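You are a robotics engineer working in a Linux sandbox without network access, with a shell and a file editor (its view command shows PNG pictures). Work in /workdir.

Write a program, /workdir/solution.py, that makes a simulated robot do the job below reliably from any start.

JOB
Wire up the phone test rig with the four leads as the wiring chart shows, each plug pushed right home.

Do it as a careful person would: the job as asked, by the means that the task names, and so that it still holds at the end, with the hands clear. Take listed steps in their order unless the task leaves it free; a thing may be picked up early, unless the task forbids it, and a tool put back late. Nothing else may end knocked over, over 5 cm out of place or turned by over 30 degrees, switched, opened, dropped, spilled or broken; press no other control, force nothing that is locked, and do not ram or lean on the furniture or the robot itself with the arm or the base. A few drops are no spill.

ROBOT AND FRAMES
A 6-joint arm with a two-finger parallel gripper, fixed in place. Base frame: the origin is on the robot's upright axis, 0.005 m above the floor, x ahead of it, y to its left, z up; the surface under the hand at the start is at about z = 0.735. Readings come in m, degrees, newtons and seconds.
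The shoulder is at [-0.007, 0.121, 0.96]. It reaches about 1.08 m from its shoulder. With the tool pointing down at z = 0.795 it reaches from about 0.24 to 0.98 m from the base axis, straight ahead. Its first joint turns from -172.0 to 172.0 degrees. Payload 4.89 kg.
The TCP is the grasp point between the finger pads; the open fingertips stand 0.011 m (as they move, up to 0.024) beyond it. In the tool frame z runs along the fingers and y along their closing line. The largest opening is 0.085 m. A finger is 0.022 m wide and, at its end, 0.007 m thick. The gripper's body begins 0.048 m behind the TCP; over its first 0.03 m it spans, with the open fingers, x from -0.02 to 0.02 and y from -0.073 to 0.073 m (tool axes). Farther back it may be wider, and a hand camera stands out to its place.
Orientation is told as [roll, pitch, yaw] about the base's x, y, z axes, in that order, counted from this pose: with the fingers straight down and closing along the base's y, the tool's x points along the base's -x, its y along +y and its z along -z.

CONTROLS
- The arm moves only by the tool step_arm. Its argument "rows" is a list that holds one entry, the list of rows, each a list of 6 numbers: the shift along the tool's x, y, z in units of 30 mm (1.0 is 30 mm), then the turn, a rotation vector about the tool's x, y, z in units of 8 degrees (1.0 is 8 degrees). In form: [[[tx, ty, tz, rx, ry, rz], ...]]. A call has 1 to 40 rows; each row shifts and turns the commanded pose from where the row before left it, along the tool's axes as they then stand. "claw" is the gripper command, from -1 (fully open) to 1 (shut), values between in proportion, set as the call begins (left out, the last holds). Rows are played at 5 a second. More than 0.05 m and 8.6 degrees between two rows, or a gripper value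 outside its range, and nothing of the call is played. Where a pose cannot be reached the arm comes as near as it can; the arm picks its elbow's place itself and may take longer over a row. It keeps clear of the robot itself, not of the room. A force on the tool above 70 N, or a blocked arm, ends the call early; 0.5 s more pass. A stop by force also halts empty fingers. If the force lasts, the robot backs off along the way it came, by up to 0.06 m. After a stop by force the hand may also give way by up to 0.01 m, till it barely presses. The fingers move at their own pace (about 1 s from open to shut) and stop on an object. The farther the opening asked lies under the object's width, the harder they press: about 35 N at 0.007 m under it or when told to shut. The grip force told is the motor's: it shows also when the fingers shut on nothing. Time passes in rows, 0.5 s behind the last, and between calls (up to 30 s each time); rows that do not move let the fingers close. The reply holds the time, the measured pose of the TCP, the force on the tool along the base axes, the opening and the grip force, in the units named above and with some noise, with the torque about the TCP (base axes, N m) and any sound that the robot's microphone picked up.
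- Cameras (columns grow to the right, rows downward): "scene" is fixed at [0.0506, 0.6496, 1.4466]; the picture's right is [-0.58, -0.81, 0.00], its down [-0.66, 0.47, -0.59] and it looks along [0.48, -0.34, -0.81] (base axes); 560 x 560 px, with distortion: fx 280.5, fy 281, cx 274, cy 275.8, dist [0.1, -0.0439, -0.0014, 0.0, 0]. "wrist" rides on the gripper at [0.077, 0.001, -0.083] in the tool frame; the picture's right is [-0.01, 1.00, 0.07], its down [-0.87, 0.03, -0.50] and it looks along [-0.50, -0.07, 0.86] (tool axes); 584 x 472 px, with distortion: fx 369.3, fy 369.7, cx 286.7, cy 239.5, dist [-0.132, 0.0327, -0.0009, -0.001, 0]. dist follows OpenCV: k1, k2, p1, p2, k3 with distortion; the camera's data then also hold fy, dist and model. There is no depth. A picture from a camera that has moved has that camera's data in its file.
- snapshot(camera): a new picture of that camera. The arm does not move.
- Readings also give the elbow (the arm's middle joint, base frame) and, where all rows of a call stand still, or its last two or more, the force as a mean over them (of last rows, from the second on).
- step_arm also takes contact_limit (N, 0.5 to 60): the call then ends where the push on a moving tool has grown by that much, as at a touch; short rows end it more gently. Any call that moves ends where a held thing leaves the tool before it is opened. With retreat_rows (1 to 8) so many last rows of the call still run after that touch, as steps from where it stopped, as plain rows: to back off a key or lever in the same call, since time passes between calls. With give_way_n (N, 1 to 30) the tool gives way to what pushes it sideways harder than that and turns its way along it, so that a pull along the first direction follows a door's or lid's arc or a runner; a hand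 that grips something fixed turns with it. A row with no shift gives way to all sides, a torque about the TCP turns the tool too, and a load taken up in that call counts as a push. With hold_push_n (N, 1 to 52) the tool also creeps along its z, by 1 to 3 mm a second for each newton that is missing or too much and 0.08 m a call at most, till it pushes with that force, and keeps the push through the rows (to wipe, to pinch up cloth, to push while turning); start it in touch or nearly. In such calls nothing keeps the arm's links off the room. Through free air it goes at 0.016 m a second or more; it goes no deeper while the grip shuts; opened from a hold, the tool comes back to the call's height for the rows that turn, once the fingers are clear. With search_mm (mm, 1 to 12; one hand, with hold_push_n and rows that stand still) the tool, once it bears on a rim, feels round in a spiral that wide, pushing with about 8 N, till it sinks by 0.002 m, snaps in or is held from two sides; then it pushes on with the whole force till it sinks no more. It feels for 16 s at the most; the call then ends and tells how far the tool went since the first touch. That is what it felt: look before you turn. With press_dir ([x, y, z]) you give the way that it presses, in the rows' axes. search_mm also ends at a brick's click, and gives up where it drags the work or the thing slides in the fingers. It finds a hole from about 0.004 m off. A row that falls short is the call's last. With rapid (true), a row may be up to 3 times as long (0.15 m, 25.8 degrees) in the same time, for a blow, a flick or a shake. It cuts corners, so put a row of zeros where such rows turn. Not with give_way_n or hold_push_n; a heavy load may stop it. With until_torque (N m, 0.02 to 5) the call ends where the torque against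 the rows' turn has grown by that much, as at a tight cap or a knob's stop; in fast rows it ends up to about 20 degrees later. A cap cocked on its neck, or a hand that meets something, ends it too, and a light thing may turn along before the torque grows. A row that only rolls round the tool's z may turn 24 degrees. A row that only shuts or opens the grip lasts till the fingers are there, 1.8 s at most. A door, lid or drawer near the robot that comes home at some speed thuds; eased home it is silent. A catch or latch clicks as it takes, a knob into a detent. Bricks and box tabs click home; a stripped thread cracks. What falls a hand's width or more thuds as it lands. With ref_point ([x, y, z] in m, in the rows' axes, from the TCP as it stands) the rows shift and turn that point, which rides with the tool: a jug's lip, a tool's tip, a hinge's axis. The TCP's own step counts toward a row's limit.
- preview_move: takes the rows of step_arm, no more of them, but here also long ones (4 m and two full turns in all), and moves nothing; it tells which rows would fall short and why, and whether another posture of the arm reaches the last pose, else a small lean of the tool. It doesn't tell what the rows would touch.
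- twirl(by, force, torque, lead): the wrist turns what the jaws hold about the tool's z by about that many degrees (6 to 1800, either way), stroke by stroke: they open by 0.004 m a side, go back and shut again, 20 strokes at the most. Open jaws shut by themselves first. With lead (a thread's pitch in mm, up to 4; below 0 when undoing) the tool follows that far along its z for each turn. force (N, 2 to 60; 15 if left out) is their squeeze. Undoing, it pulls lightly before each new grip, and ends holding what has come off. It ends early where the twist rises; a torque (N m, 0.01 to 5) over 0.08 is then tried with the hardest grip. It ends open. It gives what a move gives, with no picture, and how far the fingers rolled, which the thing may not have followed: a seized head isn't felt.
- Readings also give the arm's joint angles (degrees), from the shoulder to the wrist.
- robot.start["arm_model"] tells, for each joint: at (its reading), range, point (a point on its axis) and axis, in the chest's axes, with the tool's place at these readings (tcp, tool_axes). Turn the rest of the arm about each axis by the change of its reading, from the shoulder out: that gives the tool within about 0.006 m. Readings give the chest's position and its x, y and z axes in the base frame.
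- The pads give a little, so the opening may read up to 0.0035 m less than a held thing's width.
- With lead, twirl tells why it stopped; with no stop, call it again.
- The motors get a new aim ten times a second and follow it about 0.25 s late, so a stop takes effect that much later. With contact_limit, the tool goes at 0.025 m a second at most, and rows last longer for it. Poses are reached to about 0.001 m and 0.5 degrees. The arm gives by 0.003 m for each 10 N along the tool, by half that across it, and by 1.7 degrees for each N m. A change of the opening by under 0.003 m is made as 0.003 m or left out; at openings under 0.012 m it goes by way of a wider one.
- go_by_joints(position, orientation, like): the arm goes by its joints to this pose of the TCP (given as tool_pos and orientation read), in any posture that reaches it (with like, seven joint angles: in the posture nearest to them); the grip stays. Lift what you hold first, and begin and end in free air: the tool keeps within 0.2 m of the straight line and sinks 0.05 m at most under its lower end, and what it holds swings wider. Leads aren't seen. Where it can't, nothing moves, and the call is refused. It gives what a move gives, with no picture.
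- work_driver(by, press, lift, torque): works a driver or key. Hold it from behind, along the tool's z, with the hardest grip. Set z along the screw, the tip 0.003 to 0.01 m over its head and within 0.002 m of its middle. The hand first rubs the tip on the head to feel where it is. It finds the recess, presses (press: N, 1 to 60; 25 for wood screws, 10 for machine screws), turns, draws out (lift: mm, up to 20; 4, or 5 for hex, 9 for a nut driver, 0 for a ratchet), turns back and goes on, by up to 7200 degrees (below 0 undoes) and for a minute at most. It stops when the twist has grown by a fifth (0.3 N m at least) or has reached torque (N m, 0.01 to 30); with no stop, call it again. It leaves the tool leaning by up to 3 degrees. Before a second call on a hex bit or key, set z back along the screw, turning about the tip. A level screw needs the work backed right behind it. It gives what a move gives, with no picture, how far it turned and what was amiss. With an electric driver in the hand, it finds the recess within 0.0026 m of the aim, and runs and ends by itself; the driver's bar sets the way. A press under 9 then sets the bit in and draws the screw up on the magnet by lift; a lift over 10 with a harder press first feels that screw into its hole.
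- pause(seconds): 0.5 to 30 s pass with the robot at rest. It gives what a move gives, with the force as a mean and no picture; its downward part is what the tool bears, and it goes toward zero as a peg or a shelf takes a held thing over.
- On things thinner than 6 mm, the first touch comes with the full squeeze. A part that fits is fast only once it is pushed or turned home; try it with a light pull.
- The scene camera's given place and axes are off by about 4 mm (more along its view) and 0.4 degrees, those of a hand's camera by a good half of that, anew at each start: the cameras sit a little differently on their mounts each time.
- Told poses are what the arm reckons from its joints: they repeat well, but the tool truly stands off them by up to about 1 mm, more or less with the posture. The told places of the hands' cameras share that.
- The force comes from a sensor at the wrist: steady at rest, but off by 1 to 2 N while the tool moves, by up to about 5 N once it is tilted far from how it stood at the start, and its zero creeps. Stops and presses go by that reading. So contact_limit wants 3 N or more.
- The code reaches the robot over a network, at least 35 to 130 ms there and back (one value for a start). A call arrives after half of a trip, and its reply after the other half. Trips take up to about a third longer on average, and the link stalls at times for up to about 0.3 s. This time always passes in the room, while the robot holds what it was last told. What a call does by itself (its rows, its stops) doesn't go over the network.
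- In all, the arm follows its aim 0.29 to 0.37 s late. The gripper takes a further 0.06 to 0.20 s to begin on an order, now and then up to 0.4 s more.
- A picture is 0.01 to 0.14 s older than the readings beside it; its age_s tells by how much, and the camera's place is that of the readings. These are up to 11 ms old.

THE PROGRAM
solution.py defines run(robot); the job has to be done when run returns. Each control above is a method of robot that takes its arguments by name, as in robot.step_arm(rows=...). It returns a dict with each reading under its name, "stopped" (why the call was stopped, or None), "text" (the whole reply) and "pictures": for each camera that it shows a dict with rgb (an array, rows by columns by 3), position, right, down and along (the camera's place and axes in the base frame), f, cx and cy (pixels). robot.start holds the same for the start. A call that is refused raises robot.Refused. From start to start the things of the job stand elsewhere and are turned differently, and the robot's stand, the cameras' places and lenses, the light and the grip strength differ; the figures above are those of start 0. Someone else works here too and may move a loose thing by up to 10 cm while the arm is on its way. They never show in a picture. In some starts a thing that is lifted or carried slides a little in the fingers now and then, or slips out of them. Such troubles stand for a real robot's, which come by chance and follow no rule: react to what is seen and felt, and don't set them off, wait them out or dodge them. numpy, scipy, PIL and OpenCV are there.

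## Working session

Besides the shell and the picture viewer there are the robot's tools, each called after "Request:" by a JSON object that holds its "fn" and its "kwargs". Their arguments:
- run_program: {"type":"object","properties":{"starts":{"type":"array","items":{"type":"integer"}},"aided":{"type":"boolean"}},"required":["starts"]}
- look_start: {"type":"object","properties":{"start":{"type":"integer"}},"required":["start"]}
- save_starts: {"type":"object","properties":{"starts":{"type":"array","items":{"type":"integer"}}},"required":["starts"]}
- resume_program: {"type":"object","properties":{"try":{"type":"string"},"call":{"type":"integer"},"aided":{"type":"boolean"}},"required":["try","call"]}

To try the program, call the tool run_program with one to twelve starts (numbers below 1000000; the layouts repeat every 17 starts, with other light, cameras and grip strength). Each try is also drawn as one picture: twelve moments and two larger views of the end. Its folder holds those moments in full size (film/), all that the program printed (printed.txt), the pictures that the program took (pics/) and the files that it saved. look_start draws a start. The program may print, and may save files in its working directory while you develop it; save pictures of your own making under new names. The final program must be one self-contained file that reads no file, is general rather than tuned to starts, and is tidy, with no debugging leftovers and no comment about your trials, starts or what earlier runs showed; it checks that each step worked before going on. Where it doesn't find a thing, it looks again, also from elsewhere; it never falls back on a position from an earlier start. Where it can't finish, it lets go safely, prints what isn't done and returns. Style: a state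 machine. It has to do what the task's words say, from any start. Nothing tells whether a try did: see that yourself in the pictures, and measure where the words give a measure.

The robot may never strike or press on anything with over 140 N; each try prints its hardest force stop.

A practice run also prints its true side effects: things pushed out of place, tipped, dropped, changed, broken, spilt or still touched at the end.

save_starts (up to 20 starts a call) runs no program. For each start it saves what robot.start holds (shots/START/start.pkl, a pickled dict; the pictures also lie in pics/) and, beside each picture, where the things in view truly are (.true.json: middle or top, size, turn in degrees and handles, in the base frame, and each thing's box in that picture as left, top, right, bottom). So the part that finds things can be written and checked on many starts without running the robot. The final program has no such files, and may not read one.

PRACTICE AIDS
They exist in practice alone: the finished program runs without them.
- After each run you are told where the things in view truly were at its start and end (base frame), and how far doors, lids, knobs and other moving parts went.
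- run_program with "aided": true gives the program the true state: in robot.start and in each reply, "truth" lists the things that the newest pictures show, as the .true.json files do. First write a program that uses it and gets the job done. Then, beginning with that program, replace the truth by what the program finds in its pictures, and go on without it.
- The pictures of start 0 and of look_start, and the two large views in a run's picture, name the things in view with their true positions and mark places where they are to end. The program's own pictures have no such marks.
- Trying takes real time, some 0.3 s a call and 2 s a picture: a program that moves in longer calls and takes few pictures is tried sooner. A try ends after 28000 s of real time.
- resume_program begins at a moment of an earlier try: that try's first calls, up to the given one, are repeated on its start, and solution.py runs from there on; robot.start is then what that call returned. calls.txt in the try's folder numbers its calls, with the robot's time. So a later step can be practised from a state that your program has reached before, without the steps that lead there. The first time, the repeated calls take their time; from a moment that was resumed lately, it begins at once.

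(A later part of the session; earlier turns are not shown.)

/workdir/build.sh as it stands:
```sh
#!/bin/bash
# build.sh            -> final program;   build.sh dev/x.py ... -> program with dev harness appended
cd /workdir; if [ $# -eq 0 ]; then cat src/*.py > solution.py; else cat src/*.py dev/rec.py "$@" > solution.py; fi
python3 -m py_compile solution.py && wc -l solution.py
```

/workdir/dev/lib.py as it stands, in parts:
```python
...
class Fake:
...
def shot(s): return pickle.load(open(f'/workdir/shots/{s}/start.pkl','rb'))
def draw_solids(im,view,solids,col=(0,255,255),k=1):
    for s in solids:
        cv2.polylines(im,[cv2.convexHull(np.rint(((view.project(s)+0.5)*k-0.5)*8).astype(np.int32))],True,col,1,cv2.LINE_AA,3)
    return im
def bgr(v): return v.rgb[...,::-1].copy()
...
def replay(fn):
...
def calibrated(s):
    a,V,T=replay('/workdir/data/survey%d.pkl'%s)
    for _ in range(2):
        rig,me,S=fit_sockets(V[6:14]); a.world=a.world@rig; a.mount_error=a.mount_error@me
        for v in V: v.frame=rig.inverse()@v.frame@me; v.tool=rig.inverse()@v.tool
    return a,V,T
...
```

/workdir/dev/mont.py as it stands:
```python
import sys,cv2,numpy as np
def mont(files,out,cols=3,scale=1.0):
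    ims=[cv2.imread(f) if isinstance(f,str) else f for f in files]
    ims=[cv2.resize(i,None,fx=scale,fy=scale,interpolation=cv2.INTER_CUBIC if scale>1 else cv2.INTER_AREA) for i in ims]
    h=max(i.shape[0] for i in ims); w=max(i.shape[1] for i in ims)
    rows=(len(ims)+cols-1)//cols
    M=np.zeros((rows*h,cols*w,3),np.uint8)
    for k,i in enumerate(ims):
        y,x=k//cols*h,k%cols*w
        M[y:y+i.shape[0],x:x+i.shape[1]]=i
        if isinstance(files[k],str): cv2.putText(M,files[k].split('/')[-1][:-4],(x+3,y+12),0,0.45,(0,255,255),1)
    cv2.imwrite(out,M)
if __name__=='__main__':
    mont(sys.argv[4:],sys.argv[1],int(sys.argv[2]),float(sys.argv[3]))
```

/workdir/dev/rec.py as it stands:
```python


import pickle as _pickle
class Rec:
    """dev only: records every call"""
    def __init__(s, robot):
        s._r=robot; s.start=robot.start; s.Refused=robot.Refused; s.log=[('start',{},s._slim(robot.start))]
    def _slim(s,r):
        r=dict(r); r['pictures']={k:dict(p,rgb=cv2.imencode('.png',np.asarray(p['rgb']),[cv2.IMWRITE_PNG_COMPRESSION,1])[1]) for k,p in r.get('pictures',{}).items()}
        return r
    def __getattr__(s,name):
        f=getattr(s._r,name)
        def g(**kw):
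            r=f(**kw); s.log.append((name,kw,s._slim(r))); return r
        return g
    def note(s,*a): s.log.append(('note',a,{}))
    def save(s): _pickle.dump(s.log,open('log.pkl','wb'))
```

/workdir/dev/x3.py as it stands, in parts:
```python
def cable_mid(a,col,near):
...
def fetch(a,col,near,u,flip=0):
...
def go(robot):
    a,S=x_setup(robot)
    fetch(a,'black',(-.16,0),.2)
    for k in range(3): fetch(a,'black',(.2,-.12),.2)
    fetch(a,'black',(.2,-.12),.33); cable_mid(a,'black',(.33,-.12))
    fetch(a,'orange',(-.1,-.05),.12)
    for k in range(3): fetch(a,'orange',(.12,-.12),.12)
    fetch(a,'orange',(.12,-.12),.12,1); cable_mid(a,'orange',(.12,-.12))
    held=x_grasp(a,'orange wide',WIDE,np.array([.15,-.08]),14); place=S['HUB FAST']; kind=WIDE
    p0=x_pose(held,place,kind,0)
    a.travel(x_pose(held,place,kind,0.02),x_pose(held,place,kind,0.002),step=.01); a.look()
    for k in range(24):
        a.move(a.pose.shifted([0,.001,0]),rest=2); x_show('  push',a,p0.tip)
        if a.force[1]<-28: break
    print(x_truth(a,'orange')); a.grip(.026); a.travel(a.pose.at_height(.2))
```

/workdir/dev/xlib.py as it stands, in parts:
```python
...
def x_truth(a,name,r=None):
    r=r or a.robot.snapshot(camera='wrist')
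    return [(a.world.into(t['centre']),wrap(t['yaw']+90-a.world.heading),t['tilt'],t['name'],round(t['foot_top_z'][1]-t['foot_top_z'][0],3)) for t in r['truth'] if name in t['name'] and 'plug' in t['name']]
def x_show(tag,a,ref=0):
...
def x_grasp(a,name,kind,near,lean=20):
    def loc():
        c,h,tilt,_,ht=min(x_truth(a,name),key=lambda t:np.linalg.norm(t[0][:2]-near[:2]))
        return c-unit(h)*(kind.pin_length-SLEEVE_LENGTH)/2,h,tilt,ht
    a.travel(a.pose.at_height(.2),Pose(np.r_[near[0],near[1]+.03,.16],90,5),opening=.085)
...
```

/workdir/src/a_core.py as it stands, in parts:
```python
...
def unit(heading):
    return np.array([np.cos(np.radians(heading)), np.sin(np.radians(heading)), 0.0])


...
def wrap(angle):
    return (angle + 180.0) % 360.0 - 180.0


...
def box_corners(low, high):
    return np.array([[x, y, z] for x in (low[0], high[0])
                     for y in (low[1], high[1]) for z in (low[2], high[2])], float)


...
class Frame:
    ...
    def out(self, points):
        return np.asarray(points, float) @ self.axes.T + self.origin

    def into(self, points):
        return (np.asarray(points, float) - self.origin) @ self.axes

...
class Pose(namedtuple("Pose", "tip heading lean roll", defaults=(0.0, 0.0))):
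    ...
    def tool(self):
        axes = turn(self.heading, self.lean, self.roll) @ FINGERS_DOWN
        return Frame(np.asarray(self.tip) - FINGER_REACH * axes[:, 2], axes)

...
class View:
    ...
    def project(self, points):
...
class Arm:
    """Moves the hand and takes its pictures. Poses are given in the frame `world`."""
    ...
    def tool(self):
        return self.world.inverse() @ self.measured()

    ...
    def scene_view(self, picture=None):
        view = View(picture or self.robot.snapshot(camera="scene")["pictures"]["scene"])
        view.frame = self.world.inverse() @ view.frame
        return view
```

```bash
cd /workdir && for s in 3 6 14; do echo == $s; grep -v push runs/010_start$s/out.txt | sed -e 's/  */ /g' -e 's/\.0\([],]\)/\1/g' | cut -c1-170; grep push runs/010_start$s/out.txt | sed -e 's/  */ /g' | awk 'NR%3==0 || /snap/' | cut -c1-110; done
```

```text
== 3
 plugs [('barrel', [-229, 4, 6], 93, 90, 0.012), ('barrel', [-196, 8, 6], 107, 90, 0.012)] mid [-0.165 -0.106 0.003] -79 113
 gap 0.0032 0.0032 hang [([24, 30, -183], 48), ([12, 42, -100], 9)]
 plugs [('barrel', [248, -92, 6], 45, 90, 0.013), ('barrel', [204, -86, 7], 87, 89, 0.014)] mid [ 0.155 -0.219 0.003] -118 61
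 gap 0.0032 0.0032 hang [([-21, 43, -138], 8), ([-32, 44, -181], 36)]
 plugs [('barrel', [171, -55, 6], 95, 90, 0.013), ('barrel', [122, -84, 6], 125, 90, 0.013)] mid [ 0.226 -0.218 0.003] -80 118
 gap 0.0036 0.0036 hang [([15, 49, -180], 33), ([15, 46, -143], 2)]
 plugs [('barrel', [226, -48, 7], 54, 86, 0.016), ('barrel', [206, -36, 6], 90, 90, 0.013)] mid [ 0.186 -0.215 0.003] 167 80
 gap 0.0036 0.0036 hang [([-42, -12, -160], 9), ([42, -16, -161], 7)]
 plugs [('barrel', [174, -47, 6], 63, 90, 0.013), ('barrel', [224, -47, 6], 111, 90, 0.013)] mid [ 0.2 -0.206 0.003] 180 90
 gap 0.0036 0.0036 hang [([-50, -2, -164], 3), ([28, -4, -165], 8)]
 plugs [('barrel', [298, -43, 6], 69, 90, 0.014), ('barrel', [323, -52, 6], 127, 90, 0.014)] mid [ 0.519 -0.076 0.003] 128 172
 plugs [('wide', [-167, 84, 6], 93, 90, 0.011), ('slim', [-97, 88, 5], 80, 90, 0.009)] mid [-0.123 -0.086 0.003] -166 93
 gap 0.0032 0.0032 hang [([-37, 31, -169], 11), ([30, 43, -160], 13)]
 plugs [('wide', [56, -43, 6], 96, 90, 0.011), ('slim', [174, -41, 5], 81, 90, 0.009)] mid [ 0.118 -0.208 0.003] -172 91
 gap 0.0032 0.0032 hang [([-28, -34, -168], 17), ([44, -22, -161], 12)]
 plugs [('wide', [40, -47, 7], 104, 85, 0.015), ('slim', [200, -50, 6], 71, 85, 0.013)] mid [ 0.118 -0.207 0.003] -177 89
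 gap 0.0032 0.0032 hang [([-29, -43, -162], 27), ([37, -41, -160], 29)]
 plugs [('wide', [38, -52, 9], 106, 74, 0.023), ('slim', [195, -50, 8], 73, 77, 0.018)] mid [ 0.119 -0.206 0.003] -178 91
 gap 0.0032 0.0032 hang [([-32, 16, -164], 11), ([31, 18, -164], 10)]
 plugs [('wide', [82, -44, 10], 84, 73, 0.023), ('slim', [153, -43, 8], 96, 75, 0.019)] mid [ 0.119 -0.207 0.003] 180 91
 gap 0.0032 0.0032 hang [([32, 12, -164], 22), ([-36, 14, -164], 22)]
 plugs [('wide', [172, -42, 6], -90, 92, 0.013), ('slim', [69, -42, 5], -89, 91, 0.01)] mid [ 0.121 -0.205 0.003] -180 90
PLUG orange wide [ 0.1725 -0.0424 0.006 ] -90.18250187095828 92 0.013
table t 358.3 tip [173.2 -34.7 19.3] [-90.2 9.7 0.2] F [-0.5 0.1 0.7] T [-0. -0.07 -0. ] 0.0325 0.1 stopped in row 3: the force on the tool changed by as much a 
shut t 360.7 tip [172.3 -38.6 24.7] [-90.2 12.8 -0. ] F [-0.2 -2.5 7.2] T [ 0.88 -0.16 -0.01] 0.0 17.1 
[(array([ 0.1725, -0.0419, 0.006 ]), -90.18250187095828, 92, 'orange wide plug', 0.013), (array([ 0.0691, -0.0418, 0.0049]), -89.18250187095828, 91, 'orange slim plug', 0
 push t 372.0 tip [-0.5 1.4 0.2] [90.1 12.1 0. ] F [ 1. -0.3 -0.4] T [0.04 0.16 0.05] 0.0 16.9 
 push t 375.9 tip [0.2 4.5 0.4] [90.1 12.1 0. ] F [ 0.4 -0.5 -0.7] T [0.1 0.05 0.03] 0.0 16.7 
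 push t 379.9 tip [-0.3 7.4 0.3] [90.1 12.1 0. ] F [-0.4 -0.2 -0.3] T [ 0.02 -0.09 0. ] 0.0 17.3 
 push t 383.8 tip [-0.6 10.3 0.5] [90.1 12.1 0. ] F [-0.5 -0.7 -0.1] T [ 0.14 -0.1 0. ] 0.0 16.8 
 push t 387.8 tip [-0.1 13.6 0.3] [90.1 12.1 0. ] F [ 0.4 0.2 -0.5] T [0.02 0.04 0.03] 0.0 17.3 
 push t 391.7 tip [-0.1 16.2 0.7] [90.1 12. 0. ] F [-1.1 -1.8 -0.2] T [-0.06 -0.03 0.03] 0.0 17.3 
 push t 395.7 tip [-0.1 16.3 0.8] [90.1 11.5 0. ] F [ -0. -10.6 0.9] T [-0.22 -0.02 0.01] 0.0 16.3 
 push t 399.6 tip [-0.2 16.3 0.8] [90. 11. 0.] F [ 0.5 -20.2 2.8] T [-0.42 -0.05 -0.01] 0.0 17.0 
== 6
 plugs [('barrel', [-226, -39, 6], 103, 90, 0.013), ('barrel', [-165, -41, 6], 99, 90, 0.013)] mid [-0.221 -0.073 0.003] -75 53
 gap 0.0017 0.0013 hang [([-26, 22, 5], 88), ([-19, -5, -189], 66)]
 plugs [('barrel', [173, -184, 7], 142, 90, 0.013), ('barrel', [187, -116, 7], 151, 90, 0.013)] mid [ 0.334 -0.198 0.003] 128 163
 gap 0.0023 0.0017 hang [([-6, -13, -180], 33), ([23, 35, -155], 2)]
 plugs [('barrel', [239, -62, 6], 46, 90, 0.013), ('barrel', [235, -41, 9], 86, 79, 0.022)] mid [ 0.166 -0.193 0.003] -104 63
 gap 0.0026 0.0023 hang [([-13, 51, -127], 3), ([22, 53, -182], 43)]
 plugs [('barrel', [182, -54, 7], 93, 90, 0.013), ('barrel', [219, -44, 7], 109, 90, 0.013)] mid [ 0.248 -0.193 0.003] -86 108
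 gap 0.0026 0.0026 hang [([21, -67, -180], 30), ([18, 56, -126], 4)]
 plugs [('barrel', [267, -129, 7], 18, 90, 0.013), ('barrel', [217, -57, 7], 86, 90, 0.015)] mid [ 0.159 -0.193 0.003] 57 50
 gap 0.0026 0.0017 hang [([-2, 40, -111], 3), ([-9, 41, -184], 52)]
 plugs [('barrel', [310, -78, 6], 96, 90, 0.013), ('barrel', [313, -48, 6], 115, 90, 0.013)] mid [ 0.376 -0.194 0.003] -77 116
 plugs [('wide', [-123, 8, 6], 95, 90, 0.011), ('slim', [-80, 10, 5], 100, 90, 0.009)] mid [-0.053 -0.121 0.003] -80 111
 gap 0.0023 0.0023 hang [([-49, -11, -182], 41), ([13, 50, -110], 12)]
 plugs [('wide', [53, -65, 6], 102, 90, 0.011), ('slim', [144, -77, 5], 67, 90, 0.009)] mid [ 0.082 -0.192 0.003] -92 82
 gap 0.0026 0.002 hang [([-6, 48, -108], 4), ([12, -15, -179], 12)]
 plugs [('wide', [111, -75, 6], 90, 90, 0.012), ('slim', [82, -76, 5], 113, 90, 0.009)] mid [ 0.151 -0.194 0.003] -60 114
 gap 0.0026 0.0026 hang [([-4, -3, -179], 28), ([-14, 23, -118], 3)]
 plugs [('wide', [142, -70, 6], 62, 90, 0.011), ('slim', [76, -79, 5], 99, 89, 0.01)] mid [ 0.121 -0.191 0.003] -79 96
 gap 0.0013 0.0013 hang [([0, 4, -177], 23), ([-4, 52, -93], 14)]
 plugs [('wide', [124, -68, 9], 53, 90, 0.019), ('slim', [110, -79, 7], 142, 90, 0.015)] mid [ 0.111 -0.193 0.003] -140 87
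 gap 0.0 0.0 hang [([17, -37, -194], 90), ([-21, -46, -195], 89)]
 plugs [('wide', [137, -77, 6], 77, 90, 0.011), ('slim', [98, -87, 5], 94, 89, 0.01)] mid [ 0.123 -0.193 0.003] -73 93
PLUG orange wide [ 0.1367 -0.0763 0.0056] 76.78619856034868 90 0.011
table t 408.4 tip [136. -79. 1.8] [76.8 14.1 0.1] F [-0.1 -0.2 2.1] T [-0.05 0.04 0.02] 0.0317 0.0 stopped in row 14: the force on the tool changed by as much 
shut t 411.2 tip [136.2 -78.8 2.9] [76.8 14.1 0.1] F [-0.1 0.1 1.3] T [-0.04 0.01 0. ] 0.0182 82.8 
[(array([ 0.146 , -0.0124, 0.0406]), 89.78619856034868, 89, 'orange wide plug', 0.012), (array([ 0.085 , -0.0603, 0.0096]), 144.78619856034868, 77, 'orange slim plug', 0.
 push t 418.9 tip [-0.2 1.5 0.2] [89.6 14. 0. ] F [ 0. -0.6 1.1] T [ 0.01 -0.01 0.01] 0.0182 83.1 
 push t 422.8 tip [-0.1 3. 0.4] [89.6 13.7 0. ] F [ 0.1 -4.8 1.5] T [-0.04 0.01 0. ] 0.0182 83.0 
 push t 426.8 tip [0.1 5.1 0.3] [89.6 13.5 0. ] F [ 1.4 -9.8 2.8] T [-0.17 -0.01 -0.03] 0.0182 82.7 
 push t 430.8 tip [0.2 7.9 0.3] [89.6 13.5 0. ] F [ 1.1 -10.8 3. ] T [-0.12 -0.02 -0.01] 0.0182 82.5 
 push t 433.4 tip [0.3 9.7 0.4] [89.6 13.5 0. ] F [ 2.4 -10.6 2.6] T [-0.18 0.01 -0.02] 0.0182 82.8 snap 
 push t 434.7 tip [0.3 9.6 0.4] [89.6 13.4 0. ] F [ 1.6 -12.1 3.2] T [-0.2 0.01 -0.01] 0.0182 82.6 
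 push t 438.7 tip [0.4 9.7 0.5] [89.9 13.1 0.1] F [ 2.5 -23.1 5.1] T [-0.32 -0.03 0.07] 0.0182 82.6 
 push t 442.7 tip [0.4 9.7 0.5] [89.9 12.9 0.1] F [ 3.2 -30.9 6.2] T [-0.4 0. 0.09] 0.0182 82.5 
== 14
 plugs [('barrel', [-144, 130, 6], 51, 89, 0.013), ('barrel', [-164, 178, 6], 84, 90, 0.012)] mid [-0.188 -0.007 0.003] 162 78
 gap 0.0032 0.0032 hang [([-43, 3, -144], 4), ([10, -6, -178], 15)]
 plugs [('barrel', [139, -62, 6], 97, 90, 0.013), ('barrel', [190, -28, 6], 104, 90, 0.012)] mid [ 0.224 -0.201 0.003] 33 111
 gap 0.0032 0.0027 hang [([-33, 4, -172], 2), ([27, 46, -163], 15)]
 plugs [('barrel', [179, -57, 6], 67, 90, 0.013), ('barrel', [252, -34, 6], 75, 90, 0.012)] mid [ 0.195 -0.207 0.003] -169 83
 gap 0.0032 0.0032 hang [([-18, -51, -160], 19), ([30, 22, -171], 7)]
 plugs [('barrel', [150, -62, 6], 81, 90, 0.013), ('barrel', [249, -28, 6], 75, 90, 0.012)] mid [ 0.195 -0.208 0.003] -167 89
 gap 0.0032 0.0032 hang [([-36, -4, -159], 2), ([37, -10, -173], 9)]
 plugs [('barrel', [158, -65, 6], 79, 90, 0.013), ('barrel', [245, -27, 7], 82, 89, 0.013)] mid [ 0.2 -0.208 0.003] -168 89
 gap 0.0032 0.0032 hang [([-38, -6, -158], 2), ([31, 8, -177], 10)]
 plugs [('barrel', [288, -62, 6], 80, 90, 0.012), ('barrel', [358, -22, 7], 91, 86, 0.016)] mid [ 0.336 -0.204 0.003] 16 95
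 plugs [('wide', [-94, -51, 6], 140, 90, 0.011), ('slim', [-54, -16, 5], 122, 90, 0.009)] mid [ 0.038 -0.128 0.003] 136 140
 gap 0.0032 0.0032 hang [([24, 8, -180], 29), ([-7, 57, -119], 10)]
 plugs [('wide', [173, -62, 9], 171, 90, 0.018), ('slim', [127, -58, 7], 83, 90, 0.014)] mid [ 0.131 -0.204 0.003] -89 82
 gap 0.0032 0.0032 hang [([-5, 63, -115], 6), ([-13, 46, -102], 3)]
 plugs [('wide', [113, -59, 9], -163, 90, 0.018), ('slim', [100, -65, 7], -87, 90, 0.014)] mid [ 0.118 -0.205 0.003] -87 95
 gap 0.0032 0.0032 hang [([7, 54, -111], 4), ([-4, 57, -97], 9)]
 plugs [('wide', [131, -59, 9], 170, 90, 0.018), ('slim', [117, -64, 7], -120, 90, 0.014)] mid [ 0.118 -0.205 0.003] -87 88
 gap 0.0032 0.0032 hang [([1, 55, -105], 4), ([-11, 59, -93], 10)]
 plugs [('wide', [122, -58, 9], -171, 90, 0.018), ('slim', [106, -64, 7], -113, 90, 0.014)] mid [ 0.118 -0.204 0.003] -88 91
 gap 0.0032 0.0032 hang [([-1, -50, -101], 3), ([0, -66, -86], 14)]
 plugs [('wide', [116, -211, 9], -128, 90, 0.018), ('slim', [119, -237, -116], 8, 4, 0.044)] mid [ 0.127 -0.189 0.003] -74 -106
PLUG orange wide [ 0.1157 -0.2114 0.0088] -127.60240588606285 90 0.018
table t 359.9 tip [ 117.5 -208.8 2.3] [-127.5 14.2 -0.1] F [-0.6 0.1 2.3] T [ 0.02 -0.11 0.02] 0.0315 0.3 stopped in row 13: the force on the tool changed by as much 
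shut t 362.3 tip [ 116.9 -209.4 4. ] [-127.5 13.8 0.3] F [-0.8 -0.7 2.5] T [ 0.02 -0.13 0. ] 0.0112 29.3 
[(array([ 0.1433, -0.0224, 0.0408]), -178.60240588606285, 86, 'orange wide plug', 0.02), (array([ 0.0047, -0.0458, 0.0067]), 174.39759411393715, 90, 'orange slim plug', 0
```

```bash
cd /workdir
python3 - <<'EOF'
s=open('/workdir/dev/x3.py').read()
i=s.index("    fetch(a,'black',(-.16,0),.2)"); j=s.index("    held=x_grasp")
s=s[:i]+"    fetch(a,'orange',(-.1,-.05),.12,1); cable_mid(a,'orange',(.12,-.12))\n"+s[j:]
open('/workdir/dev/x3.py','w').write(s)
s=open('/workdir/dev/xlib.py').read()
s=s.replace("        return c-unit(h)*(kind","        if h<-40: h+=180\n        return c-unit(h)*(kind")
open('/workdir/dev/xlib.py','w').write(s)
EOF
./build.sh dev/xlib.py dev/x3.py
cat > dev/t0.py <<'EOF'
from lib import *
for s in range(17):
    a,V,T=replay('data/survey%d.pkl'%s); out=[]; seen=[]
    for t in T:
        if 'plug' in t['name']:
            c=a.world.into(t['centre'])
            if any(n==t['name'] and np.linalg.norm(c-p)<.004 for n,p in seen): continue
            seen.append((t['name'],c)); ht=t['foot_top_z'][1]-t['foot_top_z'][0]
            n=t['name'].split(); odd=abs(t['tilt']-90)>3 or ht>t['size'][1]+.0025 or c[2]>0.013
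            out.append('%s%s(%d,%d)%d%s'%(n[0][0],n[1][0] if n[0][0] in 'ow' else '',c[0]*1000,c[1]*1000,wrap(t['yaw']+90-a.world.heading),' !z%d t%d h%d'%(c[2]*1000,t['tilt'],ht*1000) if odd else ''))
    print(s,' '.join(sorted(out)))
EOF
python3 dev/t0.py
```

```text
745 solution.py
0 b(-177,26)108 !z5 t85 h17 b(-190,-2)139 g(459,150)70 g(561,144)62 os(-79,48)66 ow(-117,65)66 ws(623,125)100 ww(543,68)79
1 b(-139,169)89 b(-165,174)83 g(530,11)73 g(544,0)83 os(3,-57)76 ow(-137,-54)117 ws(566,103)127 ww(532,78)127
2 b(-137,138)86 b(-161,123)78 g(505,104)130 g(531,101)109 os(73,153)89 ow(23,166)116 ws(593,96)129 ww(565,44)127
3 b(-192,9)107 b(-225,4)93 g(460,-46)147 g(474,-36)155 os(-93,89)80 ow(-163,85)93 ws(622,94)108 ww(503,96)98
4 b(-162,-9)117 b(-185,-13)99 g(513,-90)142 g(546,-41)152 os(67,240)102 ow(54,153)35 ws(593,134)90 ww(600,171)45
5 b(-129,132)103 b(-194,117)108 g(473,157)29 !z0 t90 h13 g(511,123)71 os(4,201)128 ow(-29,176)128 ws(578,-37)109 ww(529,-58)100
6 b(-163,-40)98 b(-224,-39)102 g(504,141)88 g(547,141)88 os(-86,10)89 ow(-129,6)97 ws(523,59)89 ww(481,75)82
7 b(-192,235)81 b(-93,222)61 g(451,132)137 g(508,176)120 os(-74,23)59 ow(-179,35)66 ws(611,129)90 ww(560,141)55
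8 b(-141,121)84 !z1 t87 h15 b(-164,114)98 g(419,-47)137 g(475,4)102 os(-98,8)98 ow(-122,16)84 ws(552,118)106 ww(512,107)106
9 b(-163,179)96 b(-211,137)112 g(326,-46)83 g(376,-40)83 os(-69,92)101 ow(-117,67)100 ws(604,-24)118 ww(551,-74)132
10 b(-153,239)130 !z13 t90 h13 b(-221,209)119 !z13 t90 h14 g(313,-42)113 g(454,-33)73 os(-65,70)40 ow(-132,158)74 ws(622,117)121 ww(536,134)90
11 b(-152,167)110 b(-231,102)137 g(470,14)116 g(531,44)105 os(93,-67)70 ow(2,-71)100 ws(587,105)7 ww(535,92)90 !z-7 t83 h16
12 b(-182,157)78 b(-40,153)56 g(496,179)84 g(593,132)52 os(-79,22)65 ow(-122,-22)24 ws(616,122)99 ww(593,95)85
13 b(-49,176)114 b(-86,158)114 g(416,257)146 g(430,232)87 !z0 t97 h16 os(-34,-27)102 ow(-130,-30)119 ws(623,173)93 ww(529,94)96
14 b(-145,126)52 b(-167,174)85 g(486,177)58 g(527,176)82 os(-53,-17)123 ow(-93,-52)141 ws(595,162)163 ww(558,169)130
15 b(-164,107)96 b(-217,99)118 g(492,151)59 g(502,134)70 os(-43,179)127 ow(-77,154)131 ws(605,95)133 ww(561,3)157
16 b(-182,110)122 b(-243,62)139 g(467,185)56 g(531,160)49 os(-100,133)136 ow(-86,90)95 ws(579,1)53 ww(606,-10)50
```

Request:
{"fn": "run_program", "kwargs": {"starts": [3], "aided": true}}

```text
start 3: the program ran to its end; ended at 104 s after 76 calls; force stops 0; side effects: none; picture: runs/011_start3/film.png
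truly, at the start (base frame, m): black lead middle [0.156, 0.668, 0.744]; black barrel plug middle [0.193, 0.766, 0.747], turned -39.0 degrees; black barrel plug middle [0.221, 0.747, 0.747], turned -25.0 degrees; orange lead middle [0.253, 0.686, 0.744]; orange wide plug middle [0.293, 0.784, 0.747], turned -39.0 degrees; orange slim plug middle [0.348, 0.74, 0.746], turned -52.0 degrees; white lead middle [0.778, 0.221, 0.744]; green lead middle [0.683, 0.161, 0.744]; green jack plug middle [0.665, 0.265, 0.746], turned 15.0 degrees; green jack plug middle [0.682, 0.263, 0.746], turned 23.0 degrees
truly, at the end (base frame, m): black lead middle [0.156, 0.668, 0.744]; orange lead middle [0.371, 0.434, 0.757]; orange wide plug middle [0.461, 0.504, 0.782], turned 138.0 degrees; orange slim plug middle [0.383, 0.536, 0.746], turned 151.0 degrees; white lead middle [0.778, 0.221, 0.744]; green lead middle [0.683, 0.161, 0.744]; wiring chart middle [0.764, 0.671, 0.874], turned -26.0 degrees
```

```bash
cd /workdir && for s in 3; do echo == $s; grep -v push runs/011_start$s/out.txt | sed -e 's/  */ /g' -e 's/\.0\([],]\)/\1/g' | cut -c1-170; grep push runs/011_start$s/out.txt | sed -e 's/  */ /g' | awk 'NR%2==0 || /snap/' | cut -c1-110; done
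```

```text
== 3
 plugs [('wide', [-167, 83, 6], 93, 90, 0.011), ('slim', [-97, 87, 5], 80, 90, 0.009)] mid [-0.122 -0.088 0.003] 15 93
 gap 0.0032 0.0032 hang [([35, -14, -171], 6), ([-26, -24, -165], 5)]
 plugs [('wide', [141, -29, 6], -86, 90, 0.011), ('slim', [67, -46, 5], -85, 90, 0.009)] mid [ 0.133 -0.202 0.003] 25 100
PLUG orange wide [ 0.1413 -0.0281 0.0058] 93.97709836369802 90 0.011
table t 67.0 tip [141.3 -30.8 1.8] [93.9 14. 0.2] F [ 0.7 -0.5 -0.1] T [0.08 0.08 0.06] 0.0316 0.2 stopped in row 14: the force on the tool changed by as much 
shut t 69.5 tip [141.4 -30.7 2.8] [94.1 14.2 -0.3] F [ 0.7 -0.5 -0.4] T [0.05 0.11 0.06] 0.018 23.1 
[(array([ 0.1449, -0.0132, 0.0408]), -90.02290163630198, 89, 'orange wide plug', 0.012), (array([ 0.0656, -0.0416, 0.0048]), -77.02290163630198, 90, 'orange slim plug', 0
 push t 75.3 tip [ 0.1 -0.2 -0.3] [90.2 14.2 -0.3] F [ 0.8 0.3 -0.6] T [0. 0.06 0.05] 0.018 22.6 
 push t 77.9 tip [ 0.2 1.8 -0.2] [90.2 14.2 -0.3] F [ 1.5 -1.2 -0.7] T [0.07 0.16 0.05] 0.018 23.3 
 push t 80.6 tip [-0. 3. 0.2] [90.3 14.1 -0.2] F [-0.4 -3.4 -0. ] T [0.05 0.1 0.07] 0.018 23.1 
 push t 83.2 tip [-0.3 5.2 0. ] [90.2 14.1 -0.3] F [ 0.3 -5.3 0.2] T [0.06 0.03 0.04] 0.018 23.0 
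 push t 85.8 tip [-0.3 7.1 -0.1] [90.2 14.1 -0.3] F [ 0.2 -4.5 -0. ] T [-0.03 0.05 0.05] 0.018 23.0 
 push t 87.1 tip [-0.2 8.1 -0.1] [90.2 14.1 -0.3] F [ 0.3 -4.7 -0.4] T [-0.01 0.09 0.06] 0.018 22.7 snap 
 push t 88.5 tip [-0.1 9.4 0. ] [90.2 14.1 -0.3] F [-0. -5.1 -0.1] T [0.04 0.05 0.03] 0.018 22.6 
 push t 91.1 tip [-0.1 9.3 0.1] [90.1 14. -0.3] F [-0.1 -8.9 0.6] T [-0.05 0.07 -0.02] 0.018 22.8 
 push t 93.7 tip [-0.2 9.3 0.2] [90.1 13.7 -0.2] F [ -0.3 -15.6 1.9] T [-0.06 0.04 0.02] 0.018 23.0 
 push t 96.3 tip [-0.2 9.2 0.2] [90.1 13.4 -0.2] F [ -0.5 -22.2 3.4] T [-0.15 0.05 -0.04] 0.018 22.5 
 push t 99.0 tip [-0.2 9.2 0.4] [90.1 13.1 -0.3] F [ 1.4 -27.4 2.4] T [-0.24 0.04 0.04] 0.018 22.4 
```

```bash
cd /workdir
cat > dev/t0.py <<'EOF'
from lib import *
ims=[]
for s in (2,4,5,7,10,13,15,14,12,19,22,24):
    st=shot(s); a=Arm(Fake(st)); v=a.scene_view(st['pictures']['scene']); im=bgr(v)
    p=a.tool.out(a.mount.origin); c=v.project(p); d=v.frame.into(p)[2]; h=int(0.14*v.lens[0,0]/d)
    k=440/(2*h); big=cv2.resize(im,None,fx=k,fy=k,interpolation=cv2.INTER_CUBIC); big=(255*(big/255.)**0.6).astype(np.uint8)
    draw_solids(big,v,[(a.tool@a.mount).out(box_corners((-.025,-.02,-.025),(.025,.02,0.002)))],k=k)
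    ims.append(cv2.getRectSubPix(big,(440,440),tuple(map(float,c*k))))
mont(ims[:8],'v/a.png',4)
EOF
python3 dev/t0.py
```

```text
(no output)
```

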